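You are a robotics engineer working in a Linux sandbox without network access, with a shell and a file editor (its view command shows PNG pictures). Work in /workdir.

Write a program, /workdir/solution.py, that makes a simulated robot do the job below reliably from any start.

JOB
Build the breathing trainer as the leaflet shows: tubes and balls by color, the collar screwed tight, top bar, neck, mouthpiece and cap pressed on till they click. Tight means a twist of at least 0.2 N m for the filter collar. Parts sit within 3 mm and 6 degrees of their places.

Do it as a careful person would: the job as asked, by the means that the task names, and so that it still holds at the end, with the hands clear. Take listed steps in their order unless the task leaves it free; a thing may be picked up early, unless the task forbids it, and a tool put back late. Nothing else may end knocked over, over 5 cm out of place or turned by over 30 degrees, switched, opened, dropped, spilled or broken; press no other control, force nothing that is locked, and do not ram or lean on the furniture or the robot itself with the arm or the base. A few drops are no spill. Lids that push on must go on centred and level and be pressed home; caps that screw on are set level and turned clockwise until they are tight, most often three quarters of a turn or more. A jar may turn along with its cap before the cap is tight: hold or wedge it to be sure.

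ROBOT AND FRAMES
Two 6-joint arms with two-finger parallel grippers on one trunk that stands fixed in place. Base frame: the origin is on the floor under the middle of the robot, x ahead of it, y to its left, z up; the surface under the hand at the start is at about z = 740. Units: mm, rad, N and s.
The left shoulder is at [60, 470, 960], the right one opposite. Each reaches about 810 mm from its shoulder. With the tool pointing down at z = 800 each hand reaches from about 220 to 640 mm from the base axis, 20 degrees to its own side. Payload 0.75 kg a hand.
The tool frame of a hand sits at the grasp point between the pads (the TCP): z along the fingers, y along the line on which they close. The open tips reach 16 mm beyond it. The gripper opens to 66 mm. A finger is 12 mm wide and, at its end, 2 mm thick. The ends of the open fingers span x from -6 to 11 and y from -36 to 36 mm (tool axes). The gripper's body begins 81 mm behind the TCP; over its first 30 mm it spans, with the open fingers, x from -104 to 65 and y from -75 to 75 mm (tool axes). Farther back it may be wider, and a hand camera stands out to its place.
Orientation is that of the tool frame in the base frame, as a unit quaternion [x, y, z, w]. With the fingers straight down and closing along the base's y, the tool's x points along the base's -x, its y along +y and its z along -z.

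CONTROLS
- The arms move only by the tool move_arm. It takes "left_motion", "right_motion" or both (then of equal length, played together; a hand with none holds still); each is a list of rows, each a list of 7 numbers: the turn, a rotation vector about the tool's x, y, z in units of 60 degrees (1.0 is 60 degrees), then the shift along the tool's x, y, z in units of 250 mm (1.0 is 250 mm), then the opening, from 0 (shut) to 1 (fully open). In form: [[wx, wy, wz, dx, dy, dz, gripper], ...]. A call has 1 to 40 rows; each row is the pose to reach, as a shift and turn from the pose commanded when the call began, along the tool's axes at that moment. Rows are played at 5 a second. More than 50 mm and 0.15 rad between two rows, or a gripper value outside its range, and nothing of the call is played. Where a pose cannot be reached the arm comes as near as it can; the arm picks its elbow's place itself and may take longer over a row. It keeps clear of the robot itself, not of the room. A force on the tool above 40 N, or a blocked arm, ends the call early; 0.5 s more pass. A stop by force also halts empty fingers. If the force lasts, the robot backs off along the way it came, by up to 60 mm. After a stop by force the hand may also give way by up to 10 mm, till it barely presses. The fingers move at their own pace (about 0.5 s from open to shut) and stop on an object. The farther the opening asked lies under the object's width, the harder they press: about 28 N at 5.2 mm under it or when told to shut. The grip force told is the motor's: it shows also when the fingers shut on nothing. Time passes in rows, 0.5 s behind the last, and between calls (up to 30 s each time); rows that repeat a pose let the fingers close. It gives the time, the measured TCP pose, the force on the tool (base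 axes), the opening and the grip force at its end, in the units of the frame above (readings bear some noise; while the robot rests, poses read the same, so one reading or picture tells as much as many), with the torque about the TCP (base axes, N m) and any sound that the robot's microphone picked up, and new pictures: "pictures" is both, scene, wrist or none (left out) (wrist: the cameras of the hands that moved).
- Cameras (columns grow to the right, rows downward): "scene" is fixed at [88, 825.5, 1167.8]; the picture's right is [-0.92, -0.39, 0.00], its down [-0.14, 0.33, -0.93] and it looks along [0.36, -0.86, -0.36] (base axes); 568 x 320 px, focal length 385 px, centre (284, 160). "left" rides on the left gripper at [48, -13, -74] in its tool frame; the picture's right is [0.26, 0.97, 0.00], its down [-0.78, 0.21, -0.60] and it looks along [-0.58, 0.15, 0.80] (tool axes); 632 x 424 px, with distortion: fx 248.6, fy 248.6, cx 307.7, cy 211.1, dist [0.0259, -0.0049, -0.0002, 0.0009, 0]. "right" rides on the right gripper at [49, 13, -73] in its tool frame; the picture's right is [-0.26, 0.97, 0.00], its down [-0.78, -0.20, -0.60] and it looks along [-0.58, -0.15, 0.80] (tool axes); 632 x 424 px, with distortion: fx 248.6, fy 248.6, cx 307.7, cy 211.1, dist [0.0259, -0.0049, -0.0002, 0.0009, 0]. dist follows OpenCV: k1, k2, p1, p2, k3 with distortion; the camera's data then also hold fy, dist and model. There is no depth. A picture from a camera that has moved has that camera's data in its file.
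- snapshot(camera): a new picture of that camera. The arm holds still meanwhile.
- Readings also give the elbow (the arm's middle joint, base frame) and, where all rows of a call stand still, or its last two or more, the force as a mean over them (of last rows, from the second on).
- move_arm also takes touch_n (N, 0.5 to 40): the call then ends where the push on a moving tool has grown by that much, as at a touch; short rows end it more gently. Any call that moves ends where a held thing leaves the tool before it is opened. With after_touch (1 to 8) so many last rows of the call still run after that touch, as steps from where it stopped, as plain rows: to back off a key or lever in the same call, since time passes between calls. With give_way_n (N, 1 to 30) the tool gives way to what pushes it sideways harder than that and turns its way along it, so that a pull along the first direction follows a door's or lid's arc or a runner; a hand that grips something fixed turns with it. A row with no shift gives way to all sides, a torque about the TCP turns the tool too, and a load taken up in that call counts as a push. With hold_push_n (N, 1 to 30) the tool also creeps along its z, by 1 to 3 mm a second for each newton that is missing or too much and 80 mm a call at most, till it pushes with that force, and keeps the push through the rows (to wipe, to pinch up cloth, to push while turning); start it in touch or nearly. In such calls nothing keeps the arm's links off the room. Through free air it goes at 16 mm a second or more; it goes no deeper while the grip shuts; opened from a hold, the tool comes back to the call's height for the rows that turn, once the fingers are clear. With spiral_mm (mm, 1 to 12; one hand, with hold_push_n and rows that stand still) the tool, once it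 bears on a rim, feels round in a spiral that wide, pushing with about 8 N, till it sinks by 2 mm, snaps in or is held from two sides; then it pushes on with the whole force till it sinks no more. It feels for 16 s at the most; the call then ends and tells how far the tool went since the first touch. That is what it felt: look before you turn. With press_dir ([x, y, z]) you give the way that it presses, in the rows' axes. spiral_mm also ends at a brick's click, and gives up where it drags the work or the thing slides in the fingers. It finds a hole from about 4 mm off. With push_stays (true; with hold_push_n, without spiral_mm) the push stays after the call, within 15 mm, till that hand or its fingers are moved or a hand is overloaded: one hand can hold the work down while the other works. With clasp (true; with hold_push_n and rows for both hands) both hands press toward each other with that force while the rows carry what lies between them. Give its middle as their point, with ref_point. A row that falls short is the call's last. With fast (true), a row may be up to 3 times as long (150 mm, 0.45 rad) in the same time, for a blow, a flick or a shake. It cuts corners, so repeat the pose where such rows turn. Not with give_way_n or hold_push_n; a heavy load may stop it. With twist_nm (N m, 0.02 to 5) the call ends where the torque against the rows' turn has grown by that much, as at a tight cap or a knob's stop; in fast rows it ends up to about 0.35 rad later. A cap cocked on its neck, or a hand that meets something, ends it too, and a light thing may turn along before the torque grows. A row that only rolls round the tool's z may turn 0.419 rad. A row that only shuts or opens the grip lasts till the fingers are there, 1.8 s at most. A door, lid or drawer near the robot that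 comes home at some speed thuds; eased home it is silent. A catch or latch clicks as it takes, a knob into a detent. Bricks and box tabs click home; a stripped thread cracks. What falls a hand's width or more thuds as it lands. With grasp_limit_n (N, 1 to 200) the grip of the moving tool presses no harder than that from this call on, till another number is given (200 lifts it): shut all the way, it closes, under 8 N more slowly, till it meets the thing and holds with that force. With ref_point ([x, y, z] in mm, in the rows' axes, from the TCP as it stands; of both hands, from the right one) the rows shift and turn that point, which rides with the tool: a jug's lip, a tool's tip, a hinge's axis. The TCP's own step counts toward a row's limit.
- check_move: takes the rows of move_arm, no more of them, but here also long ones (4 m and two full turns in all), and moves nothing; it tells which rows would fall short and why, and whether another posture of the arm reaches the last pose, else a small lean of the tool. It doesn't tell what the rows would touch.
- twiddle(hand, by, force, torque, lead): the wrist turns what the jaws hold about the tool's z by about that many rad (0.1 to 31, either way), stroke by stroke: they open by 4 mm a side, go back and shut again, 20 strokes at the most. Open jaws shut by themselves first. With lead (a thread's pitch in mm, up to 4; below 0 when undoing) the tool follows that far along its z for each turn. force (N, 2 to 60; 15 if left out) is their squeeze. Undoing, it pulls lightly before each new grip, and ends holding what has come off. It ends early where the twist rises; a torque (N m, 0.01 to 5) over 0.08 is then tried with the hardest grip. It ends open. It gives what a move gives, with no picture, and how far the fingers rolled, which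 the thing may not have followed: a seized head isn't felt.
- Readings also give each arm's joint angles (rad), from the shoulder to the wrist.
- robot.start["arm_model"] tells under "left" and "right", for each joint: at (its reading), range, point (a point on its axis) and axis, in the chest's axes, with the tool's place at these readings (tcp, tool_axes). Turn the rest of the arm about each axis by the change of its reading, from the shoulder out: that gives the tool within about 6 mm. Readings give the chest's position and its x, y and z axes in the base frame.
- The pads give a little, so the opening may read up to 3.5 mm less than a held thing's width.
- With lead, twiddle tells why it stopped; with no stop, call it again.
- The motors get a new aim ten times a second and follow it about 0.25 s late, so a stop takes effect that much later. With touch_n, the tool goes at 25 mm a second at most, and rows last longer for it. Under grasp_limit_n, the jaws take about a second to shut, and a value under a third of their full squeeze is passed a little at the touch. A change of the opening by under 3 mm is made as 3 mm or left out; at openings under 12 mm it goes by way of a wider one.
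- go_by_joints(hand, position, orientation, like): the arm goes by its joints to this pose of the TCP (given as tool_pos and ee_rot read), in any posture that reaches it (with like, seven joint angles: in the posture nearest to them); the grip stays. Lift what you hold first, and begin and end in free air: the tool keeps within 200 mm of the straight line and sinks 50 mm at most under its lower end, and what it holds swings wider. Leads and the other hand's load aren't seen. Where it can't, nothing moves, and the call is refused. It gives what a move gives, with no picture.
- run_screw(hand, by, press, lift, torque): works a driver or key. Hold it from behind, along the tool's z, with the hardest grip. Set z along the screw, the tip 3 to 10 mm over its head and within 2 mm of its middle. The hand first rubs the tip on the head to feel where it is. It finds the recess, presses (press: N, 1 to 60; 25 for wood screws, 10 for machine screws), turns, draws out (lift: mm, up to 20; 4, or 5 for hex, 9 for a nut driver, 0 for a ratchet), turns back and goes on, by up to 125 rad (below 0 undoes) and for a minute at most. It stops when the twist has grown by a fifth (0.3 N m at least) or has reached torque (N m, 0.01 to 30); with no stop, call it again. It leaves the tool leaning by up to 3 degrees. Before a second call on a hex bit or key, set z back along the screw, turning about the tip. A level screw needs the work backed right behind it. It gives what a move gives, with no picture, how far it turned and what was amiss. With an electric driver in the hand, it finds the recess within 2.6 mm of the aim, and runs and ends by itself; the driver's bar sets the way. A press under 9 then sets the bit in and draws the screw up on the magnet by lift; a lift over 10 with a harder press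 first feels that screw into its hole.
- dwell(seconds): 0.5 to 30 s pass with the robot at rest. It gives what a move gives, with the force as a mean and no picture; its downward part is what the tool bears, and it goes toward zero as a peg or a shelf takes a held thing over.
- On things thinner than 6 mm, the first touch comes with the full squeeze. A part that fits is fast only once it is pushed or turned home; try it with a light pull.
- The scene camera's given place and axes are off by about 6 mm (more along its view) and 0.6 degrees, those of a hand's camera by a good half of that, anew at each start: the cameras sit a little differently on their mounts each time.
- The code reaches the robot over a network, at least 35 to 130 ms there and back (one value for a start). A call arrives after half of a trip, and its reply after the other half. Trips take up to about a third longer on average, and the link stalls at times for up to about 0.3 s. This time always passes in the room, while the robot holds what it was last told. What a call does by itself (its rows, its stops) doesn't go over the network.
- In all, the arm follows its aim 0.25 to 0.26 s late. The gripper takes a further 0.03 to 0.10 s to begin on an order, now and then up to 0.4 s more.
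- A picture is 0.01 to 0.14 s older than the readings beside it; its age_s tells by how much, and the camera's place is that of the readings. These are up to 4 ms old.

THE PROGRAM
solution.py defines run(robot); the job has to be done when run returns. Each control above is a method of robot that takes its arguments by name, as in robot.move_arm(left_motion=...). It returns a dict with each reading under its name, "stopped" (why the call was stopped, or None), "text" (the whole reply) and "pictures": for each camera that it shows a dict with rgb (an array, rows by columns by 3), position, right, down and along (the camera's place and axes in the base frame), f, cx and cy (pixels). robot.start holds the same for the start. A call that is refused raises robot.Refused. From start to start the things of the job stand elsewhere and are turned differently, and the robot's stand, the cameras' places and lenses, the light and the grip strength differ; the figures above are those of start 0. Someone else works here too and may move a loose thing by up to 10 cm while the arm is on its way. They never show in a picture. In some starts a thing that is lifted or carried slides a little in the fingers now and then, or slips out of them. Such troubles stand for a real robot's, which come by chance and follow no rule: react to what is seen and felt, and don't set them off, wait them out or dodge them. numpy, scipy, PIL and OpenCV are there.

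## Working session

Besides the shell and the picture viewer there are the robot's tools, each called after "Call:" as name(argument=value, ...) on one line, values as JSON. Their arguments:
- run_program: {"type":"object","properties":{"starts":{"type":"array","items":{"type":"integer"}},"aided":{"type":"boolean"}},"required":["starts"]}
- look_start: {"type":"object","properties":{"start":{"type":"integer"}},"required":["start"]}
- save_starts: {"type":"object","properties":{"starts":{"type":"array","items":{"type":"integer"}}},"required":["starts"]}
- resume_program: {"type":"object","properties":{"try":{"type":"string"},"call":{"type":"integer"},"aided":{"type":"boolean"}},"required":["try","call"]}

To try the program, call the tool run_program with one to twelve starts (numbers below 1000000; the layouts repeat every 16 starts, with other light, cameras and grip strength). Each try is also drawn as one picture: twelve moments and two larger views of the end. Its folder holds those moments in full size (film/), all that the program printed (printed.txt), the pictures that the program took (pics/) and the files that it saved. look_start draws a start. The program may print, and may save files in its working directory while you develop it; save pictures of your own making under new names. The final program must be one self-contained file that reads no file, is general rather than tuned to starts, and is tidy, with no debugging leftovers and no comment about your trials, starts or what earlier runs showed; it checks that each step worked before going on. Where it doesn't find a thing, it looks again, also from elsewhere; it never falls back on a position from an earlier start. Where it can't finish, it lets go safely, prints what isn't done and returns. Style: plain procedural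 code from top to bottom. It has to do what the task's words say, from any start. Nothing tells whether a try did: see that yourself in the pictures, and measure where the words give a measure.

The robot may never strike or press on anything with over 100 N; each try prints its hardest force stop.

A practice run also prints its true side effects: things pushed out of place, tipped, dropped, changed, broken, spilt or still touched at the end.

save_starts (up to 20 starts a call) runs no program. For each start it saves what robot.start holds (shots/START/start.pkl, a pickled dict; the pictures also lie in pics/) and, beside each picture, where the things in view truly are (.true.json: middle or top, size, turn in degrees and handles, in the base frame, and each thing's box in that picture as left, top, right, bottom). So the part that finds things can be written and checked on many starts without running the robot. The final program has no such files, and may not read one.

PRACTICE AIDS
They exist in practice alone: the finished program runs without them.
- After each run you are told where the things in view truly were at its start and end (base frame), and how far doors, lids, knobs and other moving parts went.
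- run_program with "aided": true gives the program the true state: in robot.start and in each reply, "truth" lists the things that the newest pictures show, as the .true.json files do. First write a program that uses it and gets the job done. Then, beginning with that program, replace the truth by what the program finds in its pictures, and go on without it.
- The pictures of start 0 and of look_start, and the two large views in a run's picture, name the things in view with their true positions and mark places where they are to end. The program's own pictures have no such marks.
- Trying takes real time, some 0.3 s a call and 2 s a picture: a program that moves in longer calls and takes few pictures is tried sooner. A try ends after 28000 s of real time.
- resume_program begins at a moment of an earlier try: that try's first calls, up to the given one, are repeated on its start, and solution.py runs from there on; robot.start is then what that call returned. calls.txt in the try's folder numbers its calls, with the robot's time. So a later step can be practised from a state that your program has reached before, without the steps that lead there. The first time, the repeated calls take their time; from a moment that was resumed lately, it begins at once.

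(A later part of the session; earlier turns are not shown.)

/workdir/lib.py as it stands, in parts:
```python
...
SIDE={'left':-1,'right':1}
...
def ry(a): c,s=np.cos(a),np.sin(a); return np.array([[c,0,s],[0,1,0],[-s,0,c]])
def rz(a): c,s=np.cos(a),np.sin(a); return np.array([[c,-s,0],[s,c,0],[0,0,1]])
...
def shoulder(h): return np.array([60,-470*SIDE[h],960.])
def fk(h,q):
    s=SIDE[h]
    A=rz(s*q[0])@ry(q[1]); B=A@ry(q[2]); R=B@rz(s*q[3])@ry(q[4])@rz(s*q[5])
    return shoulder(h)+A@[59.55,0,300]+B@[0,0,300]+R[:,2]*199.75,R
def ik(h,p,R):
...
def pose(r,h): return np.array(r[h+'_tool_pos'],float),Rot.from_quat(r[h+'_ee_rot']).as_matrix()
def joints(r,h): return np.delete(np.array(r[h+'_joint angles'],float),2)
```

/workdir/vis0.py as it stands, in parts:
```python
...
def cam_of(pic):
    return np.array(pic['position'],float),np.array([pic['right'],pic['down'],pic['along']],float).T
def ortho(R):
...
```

```bash
cd /workdir; cat > vis.py <<'EOF'
from lib import *
def unit(v): return v/np.maximum(np.linalg.norm(v,axis=-1,keepdims=True),1e-9)
def frame(p=(0,0,0),R=None):
    T=np.eye(4); T[:3,3]=p
    if R is not None: T[:3,:3]=R
    return T
def inv(T): return frame(-T[:3,:3].T@T[:3,3],T[:3,:3].T)
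def place(T,P): return np.asarray(P,float)@T[:3,:3].T+T[:3,3]
def turn(w): return Rot.from_rotvec(w).as_matrix()
def rotvec(R): return Rot.from_matrix(R).as_rotvec()
def nudge(T,d): return frame(T[:3,3]+d[:3],turn(d[3:])@T[:3,:3])
def gap(A,B): return np.r_[A[:3,3]-B[:3,3],rotvec(A[:3,:3]@B[:3,:3].T)]
def cam_frame(pic):
    return frame(pic['position'],Rot.from_matrix(np.array([pic['right'],pic['down'],pic['along']]).T).as_matrix())
def project(pic,P):
    z=np.maximum(P[...,2],1); x=np.clip(P[...,0]/z,-2.5,2.5); y=np.clip(P[...,1]/z,-2.5,2.5)
    k1,k2,p1,p2,_=pic.get('dist',np.zeros(5)); r=x*x+y*y; q=np.minimum(r,3); f=1+k1*q+k2*q*q
    x,y=x*f+2*p1*x*y+p2*(r+2*x*x),y*f+p1*(r+2*y*y)+2*p2*x*y
    return np.stack([x*pic['f']+pic['cx'],y*pic.get('fy',pic['f'])+pic['cy']],-1)
def rays(pic,uv):
    uv=np.asarray(uv,float); P=np.concatenate([(uv-[pic['cx'],pic['cy']])/pic['f'],np.ones(uv.shape[:-1]+(1,))],-1)
    for _ in range(3): P[...,:2]-=(project(pic,P)-uv)/pic['f']
    return P
def ramp(x,a,b): return np.clip((x-a)/(b-a),0,1)
HUES=['none','blue','red','yellow','green','dark','white','purple','orange','pale']
def hue_maps(rgb):
    im=cv2.GaussianBlur(rgb.astype(np.float32),(0,0),0.6); r,g,b=im.transpose(2,0,1); s=(r+g+b)/3+10
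    m={'none':r*0}
    m['blue']=ramp((b-(r+g)/2)/s,.25,.55)
    m['red']=ramp((r-1.4*g)/s,.1,.8)*ramp((r-b)/s,.2,.6)
    m['yellow']=ramp((np.minimum(r,1.2*g)-b)/s,.3,.8)*ramp(g/(r+5),.5,.65)
    m['green']=ramp((g-np.maximum(r,b))/s,.2,.5)
    m['dark']=ramp(-s,-90,-40)*(1-m['blue'])
    m['white']=ramp(s,60,230)
    m['pale']=m['white']
    m['purple']=ramp((np.minimum(r*1.2,b)-g)/s,.15,.4)
    m['orange']=ramp((r-b)/s,.4,.9)
    return im,np.stack([m[k] for k in HUES])
def box(hue,lo,hi,edge=2): return ('box',HUES.index(hue),np.array(lo,float),np.array(hi,float),edge)
def cyl(hue,z0,z1,r,bore=0,at=(0,0)): return ('cyl',HUES.index(hue),np.array([*at,z0],float),np.array([*at,z1],float),r,bore)
def ball(hue,r): return ('ball',HUES.index(hue),np.zeros(3),np.zeros(3),r)
def cast(model,o,d):
    """Depth and hue of the first solid that each ray meets."""
    d=np.where(np.abs(d)<1e-9,1e-9,d); depth=np.full(len(d),np.inf); hue=np.zeros(len(d),int)
    for kind,h,lo,hi,*size in model:
        a,b=(lo-o)/d,(hi-o)/d; n,f=np.minimum(a,b),np.maximum(a,b)
        def through(r,k):
            e=(o-lo)[:k]; A=(d[:,:k]**2).sum(1); B=d[:,:k]@e/A; q=B*B-(e@e-r*r)/A; w=np.sqrt(np.maximum(q,0))
            return -B-w,np.where(q>0,-B+w,-np.inf)
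        if kind=='box': t0,t1=n.max(1),f.min(1)
        elif kind=='ball': t0,t1=through(size[0],3)
        else:
            t0,t1=through(size[0],2); t0,t1=np.maximum(t0,n[:,2]),np.minimum(t1,f[:,2])
            if size[1]:
                b0,b1=through(size[1],2); t0=np.where((t0>b0)&(t0<b1),b1,t0)
        hit=(t0<t1)&(t0>0)&(t0<depth); depth[hit]=t0[hit]; hue[hit]=h
    return depth,hue
def outline(model,o,step):
    """Points on the edges and limbs of the solids as seen from o, with tangents and the shift for rounded edges."""
    P,W,S=[],[],[]
    def add(p,w,s=0): P.append(p); W.append(w+0*p); S.append(s+0*p)
    for kind,h,lo,hi,*size in model:
        if kind=='box':
            for k in range(3):
                e=np.eye(3); t=np.arange(lo[k]+2+step/2,hi[k]-2,step)[:,None]; i,j=(k+1)%3,(k+2)%3
                for a in(-1,1):
                    for b in(-1,1):
                        c=e[i]*(hi if a>0 else lo)[i]+e[j]*(hi if b>0 else lo)[j]; out=a*e[i]+b*e[j]
                        n=unit(np.cross(e[k],c-o)); n=n*np.sign(n@out)
                        add(c+t*e[k],e[k],size[0]*(n-out))
        else:
            for r in size:
                if not r: continue
                a=np.linspace(0,2*np.pi,max(10,int(6.3*r/step)),endpoint=False)[:,None]; v=o-lo
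                if kind=='ball':
                    k=r/np.linalg.norm(v); v=unit(v); x=unit(np.cross(v,[.3,.5,.8])); y=np.cross(v,x)
                    add(r*(k*v+np.sqrt(max(1-k*k,0))*(np.cos(a)*x+np.sin(a)*y)),np.cos(a)*y-np.sin(a)*x); continue
                u=np.c_[np.cos(a),np.sin(a),0*a]
                for c in((lo,hi) if hi[2]-lo[2]>.6 else(hi,)): add(c+r*u,np.cross([0,0,1],u))
                k=r/np.hypot(v[0],v[1]); t=np.arange(step/2,hi[2]-lo[2],step)[:,None]
                if k<1 and r==size[0]:
                    for a in np.arctan2(v[1],v[0])+np.array([-1,1])*np.arccos(k):
                        add(lo+r*np.array([np.cos(a),np.sin(a),0])+t*[0,0,1],np.array([0,0,1.]))
    return np.vstack(P),np.vstack(W),np.vstack(S)
def sample(im,uv):
    uv=uv.astype(np.float32); return cv2.remap(im,uv[...,0],uv[...,1],cv2.INTER_LINEAR,borderMode=cv2.BORDER_REPLICATE)
def prepare(pic,mask=None):
    v=dict(pic); v['im'],v['maps']=hue_maps(pic['rgb']); v['T']=cam_frame(pic)
    v['free']=np.ones(pic['rgb'].shape[:2],np.float32) if mask is None else mask
    return v
def contour(v,model,T,others=(),px=3.5):
    """Visible boundaries between hues: points in the model's frame, picture normals, hues behind and ahead."""
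    C=inv(v['T'])@T; o=inv(C)[:3,3]
    P,W,S=outline(model,o,max(1.2,px*np.linalg.norm(o)/v['f']))
    Q=place(C,P); uv=project(v,Q); H,Wd=v['free'].shape
    ok=(Q[:,2]>15)&(uv[:,0]>3)&(uv[:,0]<Wd-4)&(uv[:,1]>3)&(uv[:,1]<H-4)
    ok[ok]=v['free'][uv[ok,1].astype(int),uv[ok,0].astype(int)]>.5
    P,W,S,Q,uv=P[ok],W[ok],S[ok],Q[ok],uv[ok]
    n=unit(project(v,place(C,P+.1*W))-uv)[:,::-1]*[1,-1]
    d=rays(v,np.concatenate([uv-.4*n,uv+.4*n]))
    depth,hue=cast(model,o,d@C[:3,:3])
    for m,U in others:
        K=inv(v['T'])@U; dd,hh=cast(m,inv(K)[:3,3],d@K[:3,:3]); hue=np.where(dd<depth,hh,hue); depth=np.minimum(depth,dd)
    depth,hue=depth.reshape(2,-1),hue.reshape(2,-1)
    near=depth.min(0); ok=(hue[0]!=hue[1])&(near>Q[:,2]-3)&(near<Q[:,2]+8)
    return (P+S)[ok],n[ok],hue[:,ok]
def edges(v,uv,n,hue,reach):
    """Offset along each normal to the best matching edge, and how well it matches."""
    t=np.arange(-reach-2,reach+2.1,.5); line=uv[:,None]+t[:,None]*n[:,None]
    c=sample(v['im'],line); grad=np.linalg.norm(c[:,5:-3]-c[:,3:-5],axis=2)/(c[:,4:-4].mean(2)*.5+60)
    side=np.zeros(line.shape[:2],np.float32)
    for k,sign in((0,1),(1,-1)):
        for h in np.unique(hue[k]):
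            if h: side[hue[k]==h]+=sign*sample(v['maps'][h],line[hue[k]==h])
    fitness=np.maximum(side[:,1:-7]-side[:,7:-1],0)/(hue>0).sum(0)[:,None]**.5
    peak=np.zeros_like(grad,bool); peak[:,1:-1]=(grad[:,1:-1]>=grad[:,:-2])&(grad[:,1:-1]>grad[:,2:])
    t=t[4:-4]; good=peak*np.minimum(fitness*2,1)*np.minimum(grad*5,1)*(sample(v['free'],line[:,4:-4])>.5)
    k=np.clip((good*(1+fitness)*(1-.5*(t/reach)**2)).argmax(1),1,len(t)-2); i=np.arange(len(k))
    a,b,c=grad[i,k-1],grad[i,k],grad[i,k+1]
    return t[k]+.25*np.clip((c-a)/np.maximum(2*b-a-c,1e-6),-1,1),good[i,k]
def jac(v,T,P,n):
    X=place(T,P); Ci=inv(v['T']); Q=place(Ci,X)
    g=np.c_[n,-(n*Q[:,:2]).sum(1)/Q[:,2]]*(v['f']/Q[:,2:])@Ci[:3,:3]
    return project(v,Q),np.c_[g,np.cross(X-T[:3,3],g)]
def fit(views,model,T0,sigma,others=(),reaches=(10,6,4,2.5,2.5),start=None):
    """Pose of the model that best explains its edges in the views, given a guess and its spread."""
    prior=np.diag(1/np.square(sigma)) if np.ndim(sigma)==1 else sigma; T=T0 if start is None else start; A=prior; score=0; count=0
    for reach in reaches:
        data=[]
        for v in views:
            P,n,hue=contour(v,model,T,others)
            if len(P)<6: continue
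            uv=project(v,place(inv(v['T'])@T,P)); t,w=edges(v,uv,n,hue,reach)
            data.append((v,P,n,(uv*n).sum(1)+t,w))
        if not data: return T0,0,0,prior
        for it in range(4):
            A=prior.copy(); b=prior@gap(T0,T); hits=[]
            for v,P,n,goal,w in data:
                uv,J=jac(v,T,P,n); e=goal-(uv*n).sum(1); k=w/(1+(e/max(.6,reach/(2+it)))**2)**2*min(1,150/len(w))
                A+=J.T@(J*k[:,None]); b+=J.T@(e*k); hits.append(w*np.exp(-(e/1.2)**2))
            T=nudge(T,np.linalg.solve(A,b))
        hits=np.concatenate(hits); score,count=hits.mean(),len(hits)
    return T,score,count,A
def draw(v,items,sc=2,others=()):
    im=cv2.resize(v['rgb'][:,:,::-1],None,fx=sc,fy=sc,interpolation=cv2.INTER_CUBIC)
    im[cv2.resize(v['free'],None,fx=sc,fy=sc)<.5,2]=110
    for model,T in items:
        P,n,hue=contour(v,model,T,others)
        for p in project(v,place(inv(v['T'])@T,P)): cv2.circle(im,tuple(np.round((p+.5)*sc-.5).astype(int)),1,(255,0,255),-1)
    return im
EOF
cat > fitbase.py <<'EOF'
from vis import *
G=dict(pitch=45,zb=17,zr=25,ro=19,ri=16,rd=4,w=23,L=95,ax0=44.4,ax1=90.6,ay=93,za=17,px0=76.3,px1=92.7,pw=12.5,ph=125)
def base_model(g=G):
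    m=[box('blue',(-g['L'],-g['w'],0),(g['L'],g['w'],g['zb'])),box('blue',(g['ax0'],-g['ay'],0),(g['ax1'],-15,g['za']))]
    m+=[box('blue',(g['px0'],-g['pw'],10),(g['px1'],g['pw'],g['ph'])),box('blue',(-g['px1'],-g['pw'],10),(-g['px0'],g['pw'],g['ph']))]
    m+=[cyl('blue',10,31,15,12,(67.4,-70))]
    for i,c in enumerate(('red','yellow','green')):
        at=((i-1)*g['pitch'],0); m+=[cyl(c,g['zb'],g['zr'],g['ro'],g['ri'],at),cyl('dark',g['zb'],g['zb']+.2,g['rd'],0,at)]
    return m
def fmask(h):
    m=np.ones((424,632),np.float32)
    polys=[[(226,166),(240,185),(215,424),(0,424),(0,255)],[(384,130),(632,140),(632,424),(520,424),(380,160)]]
    for p in polys:
        p=np.array(p)
        if h=='left': p[:,0]=615-p[:,0]; p[p[:,0]>600,0]=632
        cv2.fillPoly(m,[p],0)
    return cv2.erode(m,np.ones((9,9)))
def shift_search(v,model,T,span=45):
    C=inv(v['T'])@T; best=(-1,T)
    s=3; uv=np.stack(np.meshgrid(np.arange(-span,632+span,s),np.arange(-span,424+span,s)),-1)
    d=rays(v,uv.reshape(-1,2))
    for a in(-6,-3,0,3,6):
        Ca=frame(R=rz(a*D))@C
        _,hue=cast(model,inv(Ca)[:3,3],d@Ca[:3,:3]); hue=hue.reshape(uv.shape[:2]); tot=0
        for h in(1,2,3,4):
            tot=tot+cv2.matchTemplate((hue==h).astype(np.float32),((v['maps'][h]-(.5 if h==1 else .2))*v['free'])[::s,::s],cv2.TM_CCORR)*(1 if h==1 else 4)
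        _,sc,_,loc=cv2.minMaxLoc(tot)
        if sc>best[0]:
            sh=span-np.array(loc)*s; c=project(v,Ca[:3,3]); r0,r1=unit(rays(v,c)),unit(rays(v,c+sh))
            best=(sc,v['T']@frame(R=turn(np.cross(r0,r1)))@Ca)
    return best[1]
def true_base(o):
    R=rz(o['yaw']*D); return frame(np.array(o['centre'])-R@[0,-35,62.5],R)
if __name__=='__main__':
    out=[];ims=[]
    for s in(2,4,11):
        L=pickle.load(open(f'runs/004_start{s}/log.pkl','rb')); Tb=true_base(L[0]['truth'][0])
        for i,e in enumerate(L):
            for h,pic in (e.get('pictures') or {}).items():
                if h=='scene': continue
                v=prepare(pic,fmask(h)); m=base_model()
                if len(contour(v,m,Tb)[0])<100: continue
                t=time.time(); T=shift_search(v,m,Tb); T,sc,n,A=fit([v],m,T,[20,20,20,.1,.1,.1]); 
                Ct=Tb@inv(T)@v['T']; g=gap(Ct,v['T'])
                print(s,i,h,round(sc,2),n,g[:3],g[3:]/D,round(time.time()-t,2))
                if sc>.5: out.append((s,i,h,pic,T,Tb,e))
                if s==4: ims.append(draw(v,[(m,T)],1)[:280])
    pickle.dump(out,open('basefits.pkl','wb'))
    ims=ims[:12]
    cv2.imwrite('v/a.png',np.vstack([np.hstack(ims[i:i+3]) for i in range(0,12,3)]))
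EOF
python3 fitbase.py
```

```text
2 0 right 0.58 171 [10.8  9.3 -1.8] [-2.1  0.6  2.8] 0.29
2 0 left 0.62 109 [ -9.4  16.7 -13.3] [-1.4 -3.9 -5.3] 0.27
2 3 right 0.59 423 [-7.7 13.4 -3.6] [-3.1 -2.7  1.5] 0.28
2 4 right 0.53 392 [0.2 0.6 0.4] [-1.  -1.2  2.1] 0.3
2 5 right 0.51 398 [-0.3 10.9  0.2] [-2.9 -0.8  1.3] 0.27
2 6 right 0.56 354 [ -9.9   9.4 -16.5] [-2.7 -4.6  1. ] 0.28
2 7 right 0.5 296 [ 9.   3.  -2.3] [-0.9  1.5  0.7] 0.27
2 8 right 0.56 380 [14.3  0.1  2.9] [-0.5  2.6  3. ] 0.28
2 9 right 0.48 373 [ 2.1 -2.1 -4.1] [ 0.6 -1.3  3.2] 0.27
2 10 right 0.51 397 [-0.8  0.5 -1.8] [-0.2 -0.6  1.1] 0.27
2 11 right 0.57 313 [-14.2  14.2  -3.6] [-3.6 -3.9  1.6] 0.27
2 12 right 0.58 415 [14.3  5.1 -0.9] [-1.2  2.5  2.9] 0.27
2 13 right 0.54 350 [-2.6  4.   0.4] [-1.8 -1.8  1.6] 0.27
2 22 left 0.47 327 [ 1.1 -0.6 -2.2] [ 1.2 -3.7 -4.9] 0.27
2 23 left 0.51 307 [ 2.   2.8 -1.3] [ 1.3 -2.3 -5.7] 0.27
2 24 left 0.4 415 [ 8.5 -1.1 -0.6] [ 0.4 -2.6 -6.7] 0.28
2 28 left 0.64 175 [  4.7  -1.2 -12.2] [ 1.3 -2.5 -5.6] 0.26
2 29 left 0.58 190 [ 5.8  0.9 -6.5] [ 1.8 -2.2 -6.2] 0.26
2 31 left 0.6 108 [-9.9 -2.7  1.5] [ 4.2 -3.6 -4.2] 0.26
4 0 right 0.61 165 [33.2 -1.5 -1.5] [-2.1  3.9  1.5] 0.27
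4 0 left 0.66 196 [-4.6 12.5 -3. ] [-3.3  1.8  4.8] 0.28
4 3 right 0.6 412 [10.7 -5.  -4.2] [-1.5  1.6  0.5] 0.3
4 4 right 0.6 388 [ 7.6 -5.8 -5.6] [-1.3  1.1  1.6] 0.28
4 5 right 0.53 389 [ 4.4  5.8 -8.2] [-2.9 -1.7 -0.9] 0.28
4 6 right 0.57 331 [  1.    7.9 -15.8] [-4.3 -2.3 -0.6] 0.3
4 7 right 0.57 242 [16.   0.  -8.5] [-2.   3.6 -0.5] 0.28
4 8 right 0.56 400 [15.8 -3.1 -1.9] [-1.9  3.   1.1] 0.29
4 9 right 0.54 375 [11.8 -5.4 -9.9] [-0.7  1.8  3.2] 0.29
4 10 right 0.53 414 [11.4 -3.  -4.7] [-2.3  1.6  0.4] 0.3
4 11 right 0.58 306 [-5.8 11.6 -5.1] [-5.5 -3.6 -0.1] 0.28
4 12 right 0.61 395 [22.6  0.3 -3.7] [-2.9  4.2  1.5] 0.29
4 13 right 0.63 380 [ 6.7 -2.8 -1.7] [-2.4  1.4  1.7] 0.29
4 21 left 0.68 330 [-9.  13.4 -6.1] [-3.2  0.2  4.1] 0.32
4 22 left 0.56 325 [1.8 3.8 4.8] [-1.7  5.5  6.4] 0.32
4 23 left 0.6 353 [5.9 3.3 5.6] [-1.5  4.3  5.7] 0.32
4 24 left 0.53 377 [-3.4  9.1 -6.4] [-2.7  3.4  5.7] 0.33
4 32 left 0.58 141 [-6.5 -3.6 -3.5] [-2.6  2.2  7.6] 0.31
4 33 left 0.6 235 [-2.  -0.7 -0.1] [-2.4  2.9  7.2] 0.33
11 0 right 0.64 171 [-15.4  12.2   4.5] [ 0.1 -2.2 -0.8] 0.3
11 3 right 0.57 403 [-7.  -0.1  1.2] [ 0.7 -1.3 -1.4] 0.3
11 4 right 0.52 382 [-10.    4.6  -2.9] [ 1.2 -0.9 -0.9] 0.29
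11 5 right 0.64 340 [-17.    4.7 -17.7] [ 1.5 -5.5 -0.2] 0.32
11 6 right 0.48 355 [0.8 2.9 3.5] [ 1.8 -0.7 -1.8] 0.31
11 7 right 0.6 351 [-2.4 -1.3  0.1] [ 1.1 -1.1 -0.7] 0.32
11 8 right 0.59 338 [-19.2   6.2  -4.1] [-0.5 -5.  -0.8] 0.32
11 9 right 0.56 385 [-5.8 -5.1 -1.6] [ 0.1 -1.5 -2.5] 0.32
11 13 right 0.55 219 [-15.1  17.   -3.8] [-0.1 -2.  -4.5] 0.31
11 14 right 0.64 164 [-15.5  10.3  -6.3] [ 0.6  0.7 -3.3] 0.32
11 15 right 0.55 112 [-4.3  1.2  1.1] [ 1.4  0.2 -1.9] 0.31
11 18 left 0.62 324 [-6.8  5.  -4.3] [-1.3 -4.  -0.7] 0.33
11 19 left 0.67 289 [-16.4   8.5 -11.1] [-1.6 -5.1 -2.1] 0.38
11 21 left 0.62 142 [-10.1   1.4  -0.2] [-0.2 -3.4 -0.3] 0.34
11 22 left 0.59 171 [-11.8   2.1  -1.3] [ 0.2 -3.8  0. ] 0.31
11 23 left 0.61 188 [-16.5   0.1  -4.6] [-0.4 -4.6  0.1] 0.32
11 24 left 0.7 238 [-12.8   1.6  -4.6] [-0.5 -3.6 -0.4] 0.32
11 26 left 0.74 143 [-16.4  -2.2  -4. ] [ 0.4 -3.9  0.5] 0.3
11 27 left 0.74 166 [ -6.1  -7.6 -20.2] [-1.5 -3.3  0.2] 0.3
11 28 left 0.7 116 [-11.2  -8.6 -21. ] [-1.1 -2.5  0.1] 0.33
```

View /workdir/v/a.png

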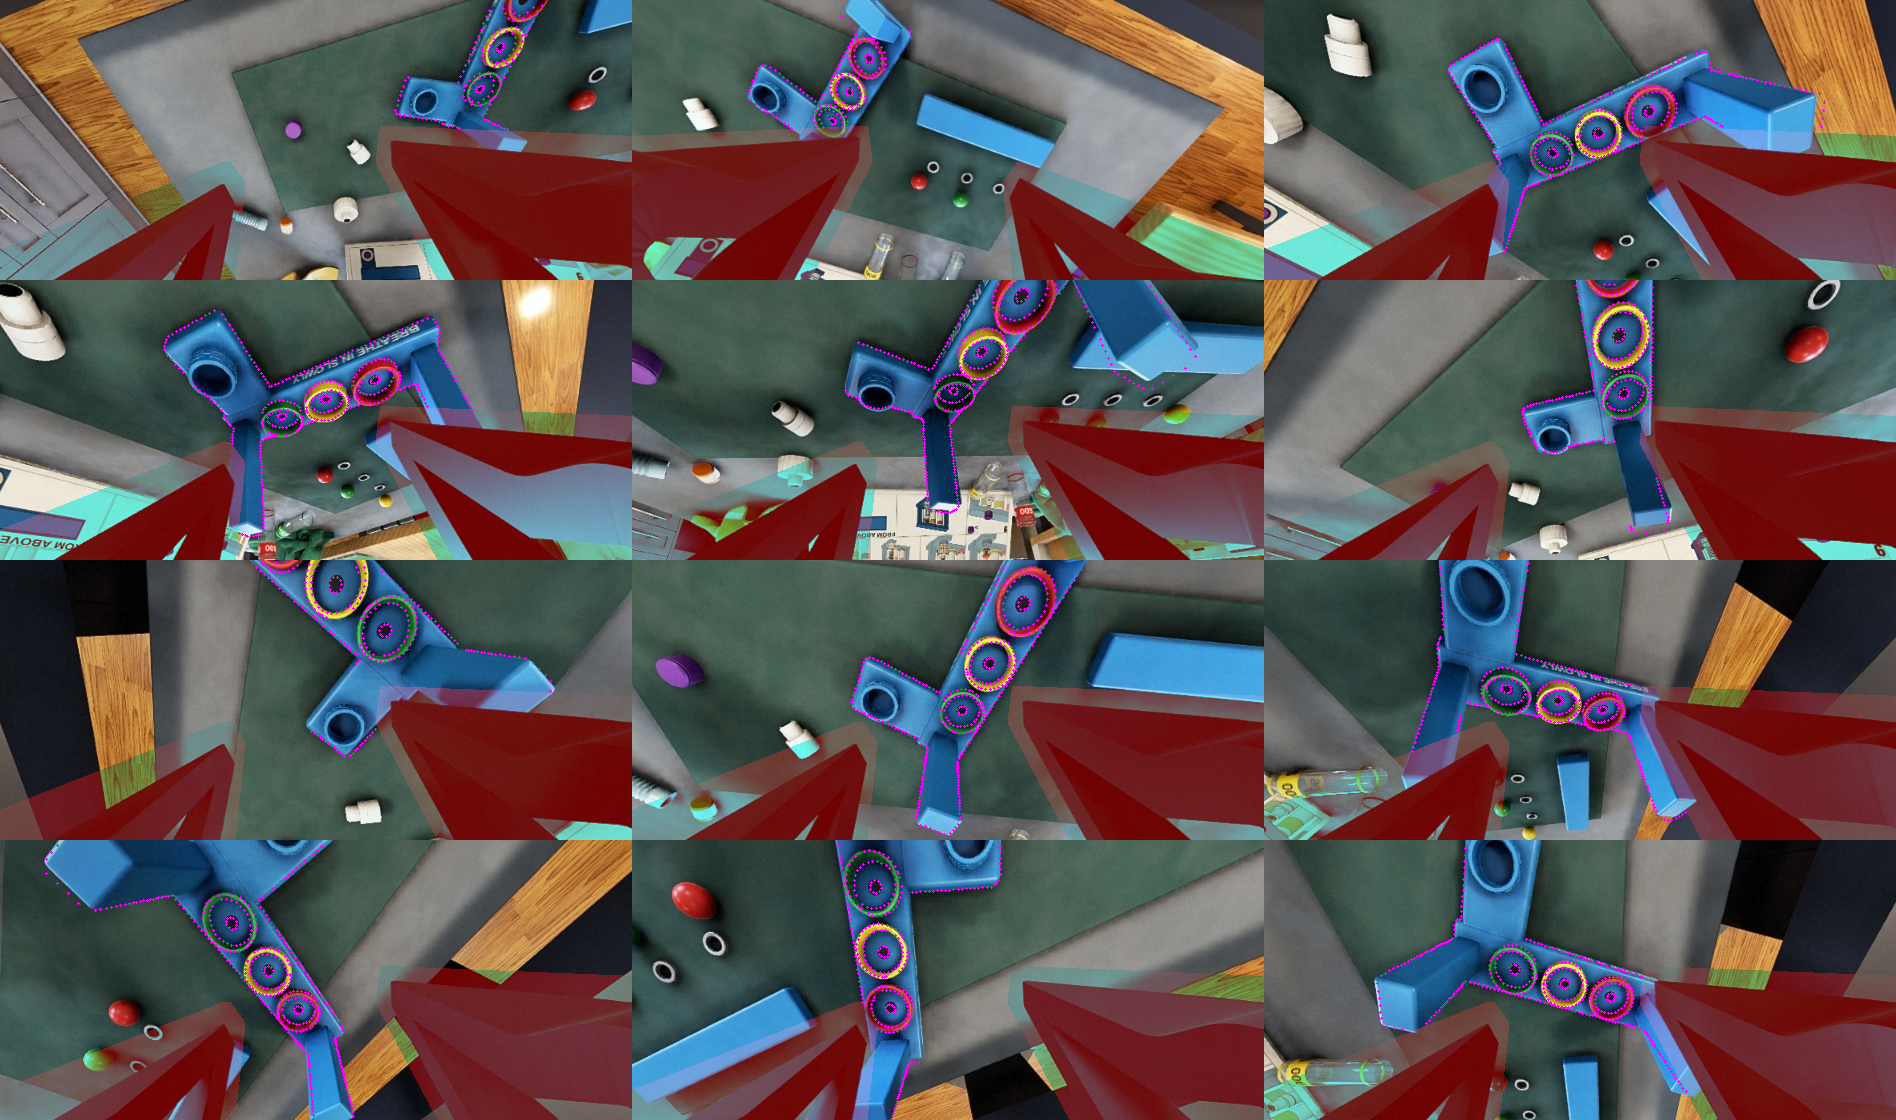

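```bash
cd /workdir; cat > refine.py <<'EOF'
from vis import *
from scipy.spatial import cKDTree
def refine(make,g,keys,items,sig=[20,20,20,.1,.1,.1],rounds=(8,6,4,3,2.5,2.5,2.5),verbose=True):
    # items: list of [views,T]
    g=dict(g)
    for reach in rounds:
        H=np.eye(len(keys))*.05; B=np.zeros(len(keys)); sc=[]
        for it in items:
            views,T=it; m=make(g)
            T,s,n,A=fit(views,m,T,sig,reaches=(reach,min(reach,3))); it[1]=T; sc.append(s)
            Js=[];es=[];ks=[]
            for v in views:
                P,n,hue=contour(v,m,T); o=(inv(T)@v['T'])[:3,3]; step=max(1.2,3.5*np.linalg.norm(o)/v['f'])
                P0,_,S0=outline(m,o,step); idx=cKDTree(P0+S0).query(P)[1]
                uv,J=jac(v,T,P,n); t,w=edges(v,uv,n,hue,reach); cols=[]
                for k in keys:
                    g2=dict(g); g2[k]+=1e-5; P1,_,S1=outline(make(g2),o,step)
                    dP=((P1+S1)-(P0+S0))[idx]/1e-5 if len(P1)==len(P0) else 0*P
                    cols.append((J[:,:3]*(dP@T[:3,:3].T)).sum(1))
                Js.append(np.c_[J,np.array(cols).T]); es.append(t); ks.append(w/(1+(t/(reach/2.5))**2)**2)
            J=np.vstack(Js);e=np.concatenate(es);k=np.concatenate(ks)
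            N=J.T@(J*k[:,None]); b=J.T@(e*k); N[:6,:6]+=np.diag(1/np.square(sig)); W=N[6:,:6]@np.linalg.inv(N[:6,:6])
            H+=N[6:,6:]-W@N[:6,6:]; B+=b[6:]-W@b[:6]
        d=np.linalg.solve(H,B)
        for k,x in zip(keys,d): g[k]+=x
        if verbose: print(round(np.mean(sc),3),{k:round(float(g[k]),2) for k in keys})
    return g
if __name__=='__main__':
    from fitbase import *
    F=pickle.load(open('basefits.pkl','rb'))
    items=[[[prepare(pic,fmask(h))],T] for s,i,h,pic,T,Tb,e in F]
    G['ph']=125; G['px1']=91; G['px0']=75
    g=refine(base_model,G,[k for k in G if k!='L'],items)
    pickle.dump(g,open('g.pkl','wb'))
    pickle.dump([(s,i,h,pic,it[1],Tb,e) for (s,i,h,pic,T,Tb,e),it in zip(F,items)],open('basefits2.pkl','wb'))
EOF
python3 refine.py
```

```text
0.589 {'pitch': 44.34, 'zb': 16.65, 'zr': 25.52, 'ro': 19.52, 'ri': 16.45, 'rd': 4.5, 'w': 23.62, 'ax0': 43.02, 'ax1': 90.29, 'ay': 92.26, 'za': 16.0, 'px0': 74.58, 'px1': 92.17, 'pw': 13.02, 'ph': 122.47}
0.742 {'pitch': 44.2, 'zb': 16.57, 'zr': 25.74, 'ro': 19.62, 'ri': 16.54, 'rd': 4.58, 'w': 23.83, 'ax0': 42.69, 'ax1': 90.25, 'ay': 92.09, 'za': 15.62, 'px0': 74.42, 'px1': 92.47, 'pw': 13.05, 'ph': 121.64}
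0.765 {'pitch': 44.16, 'zb': 16.53, 'zr': 25.84, 'ro': 19.63, 'ri': 16.58, 'rd': 4.58, 'w': 23.93, 'ax0': 42.59, 'ax1': 90.22, 'ay': 92.05, 'za': 15.54, 'px0': 74.33, 'px1': 92.53, 'pw': 13.01, 'ph': 121.56}
0.769 {'pitch': 44.14, 'zb': 16.49, 'zr': 25.89, 'ro': 19.62, 'ri': 16.6, 'rd': 4.58, 'w': 23.98, 'ax0': 42.54, 'ax1': 90.19, 'ay': 92.03, 'za': 15.47, 'px0': 74.3, 'px1': 92.52, 'pw': 12.99, 'ph': 121.53}
0.773 {'pitch': 44.13, 'zb': 16.46, 'zr': 25.91, 'ro': 19.62, 'ri': 16.6, 'rd': 4.59, 'w': 23.99, 'ax0': 42.51, 'ax1': 90.17, 'ay': 92.01, 'za': 15.43, 'px0': 74.28, 'px1': 92.51, 'pw': 12.98, 'ph': 121.52}
0.771 {'pitch': 44.11, 'zb': 16.45, 'zr': 25.92, 'ro': 19.62, 'ri': 16.61, 'rd': 4.58, 'w': 23.99, 'ax0': 42.49, 'ax1': 90.16, 'ay': 91.99, 'za': 15.41, 'px0': 74.27, 'px1': 92.49, 'pw': 12.98, 'ph': 121.51}
0.774 {'pitch': 44.11, 'zb': 16.44, 'zr': 25.92, 'ro': 19.61, 'ri': 16.61, 'rd': 4.58, 'w': 24.0, 'ax0': 42.48, 'ax1': 90.16, 'ay': 91.99, 'za': 15.38, 'px0': 74.26, 'px1': 92.48, 'pw': 12.98, 'ph': 121.51}
```

```bash
cd /workdir; cat > err1.py <<'EOF'
from vis import *
from scipy.optimize import least_squares
F=pickle.load(open('basefits2.pkl','rb'))
np.set_printoptions(precision=2)
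for s,i,h,pic,T,Tb,e in F:
    if s==11: continue
    C=cam_frame(pic); Tt=frame(*pose(e,h)); Tb=Tb@frame((0,-1,0)); Ct=Tb@inv(T)@C; Tr=Ct@inv(C)@Tt
    q=joints(e,h); Q=ik(h,Tr[:3,3],Tr[:3,:3]); g=gap(Tr,Tt)
    if Q: print(s,i,h[0],'q',q,'dq',(min(Q,key=lambda a:np.abs(a-q).max())-q)/D,'tcp',g[:3].round(1),(Tt[:3,:3].T@g[3:]/D).round(1))
EOF
python3 err1.py | sort -s -k1,1n -k3,3
```

```text
2 0 l q [1.07 0.38 1.06 0.   1.72 1.06] dq [ 0.47 -0.26  1.69 -2.11 -2.26 -4.53] tcp [ 4.4 -0.6 -6.3] [-0.3 -2.2  4.8]
2 23 l q [ 1.2   0.6   1.25 -0.38  1.03  1.02] dq [ 0.25  0.61 -0.9  -1.03 -0.57 -5.41] tcp [ 2.5 -5.2  0.7] [ 0.3 -1.2  6.1]
2 28 l q [ 0.75  0.49  1.4  -0.06  0.99  0.25] dq [ 0.88  1.76 -2.43 -2.24  0.92 -4.14] tcp [ 4.6 -6.3 -2.2] [-1.7 -0.2  6.3]
2 29 l q [ 0.81  0.3   1.9  -0.42  0.4   0.62] dq [-0.18  0.6  -0.52  1.56 -1.02 -8.67] tcp [ 2.1 -4.9 -0.5] [ 1.  -0.5  7.1]
2 31 l q [ 0.53 -0.    2.33  0.02  0.22 -0.01] dq [ 1.24  1.19  1.95 -2.09 -4.69 -2.38] tcp [ -4.7  -5.3 -10.1] [ 0.3 -1.4  5.4]
2 0 r q [0.76 0.31 1.41 0.   1.43 0.75] dq [ 0.24 -0.08  0.71 -0.91 -1.23 -1.51] tcp [ 1.5 -0.2 -3.1] [ 0.3 -0.9 -1.9]
2 3 r q [ 0.95  0.66  1.07  0.    1.41 -0.09] dq [ 0.61  0.35  0.07 -1.1  -0.66 -1.02] tcp [-0.6  2.5 -3.5] [ 1.1 -0.1 -1.8]
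2 4 r q [ 0.91  0.19  1.96  0.14  0.5  -0.25] dq [ 1.13  0.41 -0.08 -3.   -0.5   1.19] tcp [-3.   3.3 -2.2] [ 0.9  0.1 -2.5]
2 5 r q [ 1.17  0.27  1.83 -0.57  0.75  1.18] dq [ 1.1   1.01 -0.56 -2.54  0.34  0.7 ] tcp [-1.9  5.3 -2.2] [ 0.6 -1.  -2.3]
2 6 r q [ 1.04  0.58  1.22 -0.18  1.31  1.43] dq [ 0.62  0.65 -0.38 -1.6  -0.23 -0.73] tcp [ 0.9  2.6 -2.9] [ 0.1 -1.5 -1.9]
2 8 r q [0.94 0.66 1.07 0.   1.41 0.59] dq [ 0.73  0.06  0.69 -1.38 -1.4  -0.69] tcp [-0.5  2.5 -3.9] [ 0.9 -1.3 -1.7]
2 10 r q [ 0.96  0.63  1.13 -0.    1.38 -1.47] dq [ 0.71 -0.44  1.4  -1.13 -1.25 -0.62] tcp [-2.5 -0.  -3.8] [ 0.4  1.2 -1.6]
2 11 r q [ 1.12  0.54  1.35 -0.28  1.22 -1.75] dq [ 0.93  0.38  0.15 -1.45 -0.03 -0.3 ] tcp [-2.7  1.5 -3.2] [-0.5  1.3 -1.9]
2 12 r q [ 0.96  0.65  1.09 -0.01  1.4  -0.79] dq [ 0.61 -0.31  1.34 -1.   -1.5  -0.97] tcp [-2.1  0.9 -3.7] [ 1.   0.4 -1.8]
2 13 r q [ 0.87  0.07  2.27  1.28  0.13 -1.4 ] dq [ 0.94  0.18  0.63  6.36 -1.08 -8.4 ] tcp [-4.1  2.  -2.8] [ 0.3 -0.2 -2.7]
4 0 l q [0.89 0.17 1.48 0.   1.5  0.88] dq [-2.24  1.04 -2.29  3.67  2.94  2.57] tcp [1.9 2.2 4.6] [ 1.   4.1 -4.8]
4 21 l q [ 1.01  0.69  1.01  0.    1.43 -0.03] dq [-1.76  0.46 -1.05  3.55  2.04  2.82] tcp [1.6 4.5 1.6] [ 3.6  1.5 -4.9]
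4 22 l q [ 1.    0.2   1.94  0.05  0.49 -0.08] dq [-2.29  0.14 -0.78  5.63  2.64  0.67] tcp [5.3 6.6 0.3] [ 1.9  1.7 -7.5]
4 23 l q [ 1.2   0.35  1.67 -0.43  0.87  1.09] dq [-2.27 -0.12 -1.09  5.65  2.12  0.65] tcp [3.9 8.2 0.2] [ 0.   4.1 -6.6]
4 24 l q [ 0.86  0.41  1.54  0.32  0.99 -1.04] dq [-2.02  0.92 -1.83  3.49  3.24  2.97] tcp [5.2 3.3 3.5] [ 3.1 -1.4 -6.5]
4 32 l q [ 0.74 -0.01  2.21 -0.08  0.68  0.27] dq [-2.25  0.09 -0.47  4.7   1.83  1.64] tcp [-0.6  5.2 -0. ] [ 1.9  2.2 -7.3]
4 33 l q [ 0.84 -0.23  2.58 -0.74  0.27  0.99] dq [-2.86 -0.54 -1.14 11.95  2.15 -6.92] tcp [4.5 9.5 1.2] [-0.7  2.4 -7.1]
4 0 r q [0.89 0.17 1.33 0.   1.65 0.88] dq [-1.8   0.47  1.11 -0.16 -0.18 -2.42] tcp [ 8.6 -9.8 -8.9] [ 1.   0.9 -0.6]
4 3 r q [ 1.06  0.95  0.54 -0.    1.65  0.01] dq [-0.8   1.69 -1.91  0.07  1.98 -1.29] tcp [ 5.7 -6.2 -7.3] [-0.   1.8 -0.5]
4 4 r q [ 1.06  0.33  1.76 -0.02  0.55  0.04] dq [-1.01  1.39 -0.87  2.11  1.32 -3.95] tcp [ 4.1 -3.5 -9.5] [-0.6  1.9 -1.3]
4 5 r q [ 1.28  0.45  1.54 -0.54  0.9   1.22] dq [-0.92  0.75  0.1  -0.67 -0.25 -1.05] tcp [ 8.6 -3.9 -6.2] [ 0.9 -0.  -1. ]
4 6 r q [ 1.14  0.82  0.79 -0.18  1.51  1.5 ] dq [-0.41  0.69  0.1  -0.99  0.27 -0.67] tcp [ 5.7 -5.1 -6.8] [ 1.3 -0.9 -0.4]
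4 7 r q [0.95 0.73 1.01 0.15 1.36 1.97] dq [ 0.34  0.06  1.64 -1.91 -1.07 -0.19] tcp [ 1.  -4.9 -9.5] [-0.1 -1.9 -0.7]
4 8 r q [ 1.04  0.93  0.58 -0.    1.64  0.7 ] dq [-0.64  1.   -0.52 -0.16  0.87 -1.14] tcp [ 5.3 -6.1 -7.3] [ 1.   1.  -0.4]
4 9 r q [ 0.93  0.56  1.32  0.28  1.05 -0.93] dq [-1.24  1.86 -1.2   1.17  2.09 -3.05] tcp [  4.3  -5.8 -11.1] [-2.3  0.8 -1.2]
4 10 r q [ 1.08  0.88  0.68  0.    1.59 -1.36] dq [-0.69  2.68 -3.99 -0.54  3.65 -1.21] tcp [ 6.4 -6.  -6.4] [-2.3  1.  -0.6]
4 11 r q [ 1.23  0.76  0.96 -0.26  1.4  -1.7 ] dq [-0.58  1.45 -1.5  -0.72  1.97 -1.12] tcp [ 7.3 -5.2 -5.1] [-2.1  0.5 -0.7]
4 12 r q [ 1.07  0.93  0.58 -0.01  1.64 -0.68] dq [-0.81  2.31 -3.21 -0.09  2.97 -1.16] tcp [ 5.9 -6.6 -6.7] [-1.2  1.7 -0.4]
4 13 r q [ 1.06  0.19  2.09 -0.19  0.1   0.2 ] dq [ -1.35   1.61  -0.68  20.73   0.79 -23.04] tcp [  3.6  -2.  -11. ] [-1.2  1.8 -1.4]
```

```bash
cd /workdir; cat > err2.py <<'EOF'
from vis import *
from scipy.optimize import least_squares
F=pickle.load(open('basefits2.pkl','rb'))
np.set_printoptions(precision=2)
def jointframes(h,q):
    s=SIDE[h]; S=shoulder(h)
    A0=rz(s*q[0]); A=A0@ry(q[1]); B=A@ry(q[2]); C=B@rz(s*q[3]); R=C@ry(q[4])@rz(s*q[5])
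    E=S+A@[59.55,0,300]; W=E+B@[0,0,300]
    return np.array([S,S,E,W,W,W]),np.array([s*A0[:,2],A[:,1],B[:,1],s*B[:,2],C[:,1],s*R[:,2]]),R
def grav(h,q):
    P,A,R=jointframes(h,q); t=np.zeros(6)
    for j0,m,c in((1,.8,(P[1]*.3+P[2]*.7)),(2,.75,(P[2]*.4+P[3]*.6)),(5,.9,P[3]+R@[0,0,90])):
        for j in range(j0+1): t[j]+=np.cross((c-P[j])/1000,[0,0,-9.81*m])@A[j]
    return t
if __name__=='__main__':
  D_=[]
  for s,i,h,pic,T,Tb,e in F:
    v=prepare(pic); 
    from fitbase import base_model,fmask
    v['free']=fmask(h); T,sc,n,A=fit([v],base_model(pickle.load(open('g.pkl','rb'))),T,[20,20,20,.1,.1,.1],reaches=(2.5,))
    q=min(ik(h,*pose(e,h)),key=lambda a:np.abs(a-joints(e,h)).max())
    qc=min(ik(h,*e['cmd'][h]) or [q],key=lambda a:np.abs(a-q).max())
    if n>200: D_.append((s,h,q,inv(frame(*pose(e,h)))@v['T'],inv(v['T'])@T,Tb@frame((0,-1,0)),grav(h,q),np.sign(qc-q),i))
  keys=sorted({(d[0],d[1]) for d in D_}); S=sorted({d[0] for d in D_})
  for mode in(0,1,2):
    def res(x,full=False):
        r=[];k=x[:6]*D*(mode>0);bl=x[6:12]*D*(mode>1); xb=x[12:12+6*len(S)].reshape(-1,6); xa=x[12+6*len(S):].reshape(-1,12); raw=[]
        for s,h,q,M,CB,Tb,g,sg,i in D_:
            a=xa[keys.index((s,h))]; b=xb[S.index(s)]
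            Tt=frame(*fk(h,q+a[:6]*D+k*g+bl*sg)); Tw=Tt@nudge(M,a[6:]*[1,1,1,D,D,D])@CB
            e=gap(Tw,nudge(Tb,b*[1,1,1,D,D,D]))/[1,1,1,D,D,D]; raw.append(e); r.append(e/[.7,.7,1,.3,.3,.3])
        if full: return raw,xa,xb
        return np.r_[np.concatenate(r),(xb/[.5,.5,1,1.5,1.5,.4]).ravel(),(xa/[3,3,3,3,3,3,2,2,2,.3,.3,.3]).ravel(),x[:12]/3]
    sol=least_squares(res,np.zeros(12+6*len(S)+12*len(keys)),loss='soft_l1')
    raw,xa,xb=res(sol.x,True); print('mode',mode,'cost',sol.cost,'rms',np.std(raw,0),'sag',sol.x[:6],'play',sol.x[6:12])
    if mode==1:
        for k,a in zip(keys,xa): print(k,a)
        print(xb)
EOF
python3 err2.py
```

```text
mode 0 cost 47.14387780210855 rms [0.37 0.37 0.54 0.19 0.27 0.17] sag [0. 0. 0. 0. 0. 0.] play [0. 0. 0. 0. 0. 0.]
mode 1 cost 43.27103716580939 rms [0.29 0.36 0.45 0.19 0.26 0.16] sag [ 0.    0.   -0.17  0.13  0.32  0.  ] play [0. 0. 0. 0. 0. 0.]
(2, 'left') [-0.17  0.75 -0.66 -0.2  -0.27 -5.95 -0.28 -0.06  0.06  0.01  0.02  0.03]
(2, 'right') [ 0.25  0.75  0.23 -0.84 -0.12 -1.52 -0.97  1.44 -0.92 -0.07 -0.12 -0.04]
(4, 'left') [-1.02 -0.06  0.58  2.87  0.95  3.61  0.65  1.56 -1.77  0.18  0.09 -0.05]
(4, 'right') [ 0.06  0.38  0.58 -1.72  1.31 -0.46  0.81 -0.79  3.88 -0.6  -0.11  0.01]
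(11, 'left') [-0.09 -0.78  1.59  0.41 -1.47 -1.12  1.76  2.28 -1.02  0.01  0.09 -0.02]
(11, 'right') [-0.52 -0.17  1.28  1.41 -1.53  0.01  2.27  1.37 -0.29 -0.23  0.06 -0.01]
[[ 0.07  0.08 -0.14 -0.05  0.63  0.24]
 [-0.25 -1.69  0.55 -0.34 -1.09  0.05]
 [ 0.26  0.19 -0.22 -0.28  1.94  0.22]]
mode 2 cost 42.2511886826566 rms [0.3  0.34 0.46 0.19 0.25 0.16] sag [ 0.   -0.   -0.17  0.09  0.36 -0.  ] play [ 0.02  0.01 -0.01  0.04  0.01 -0.01]
```

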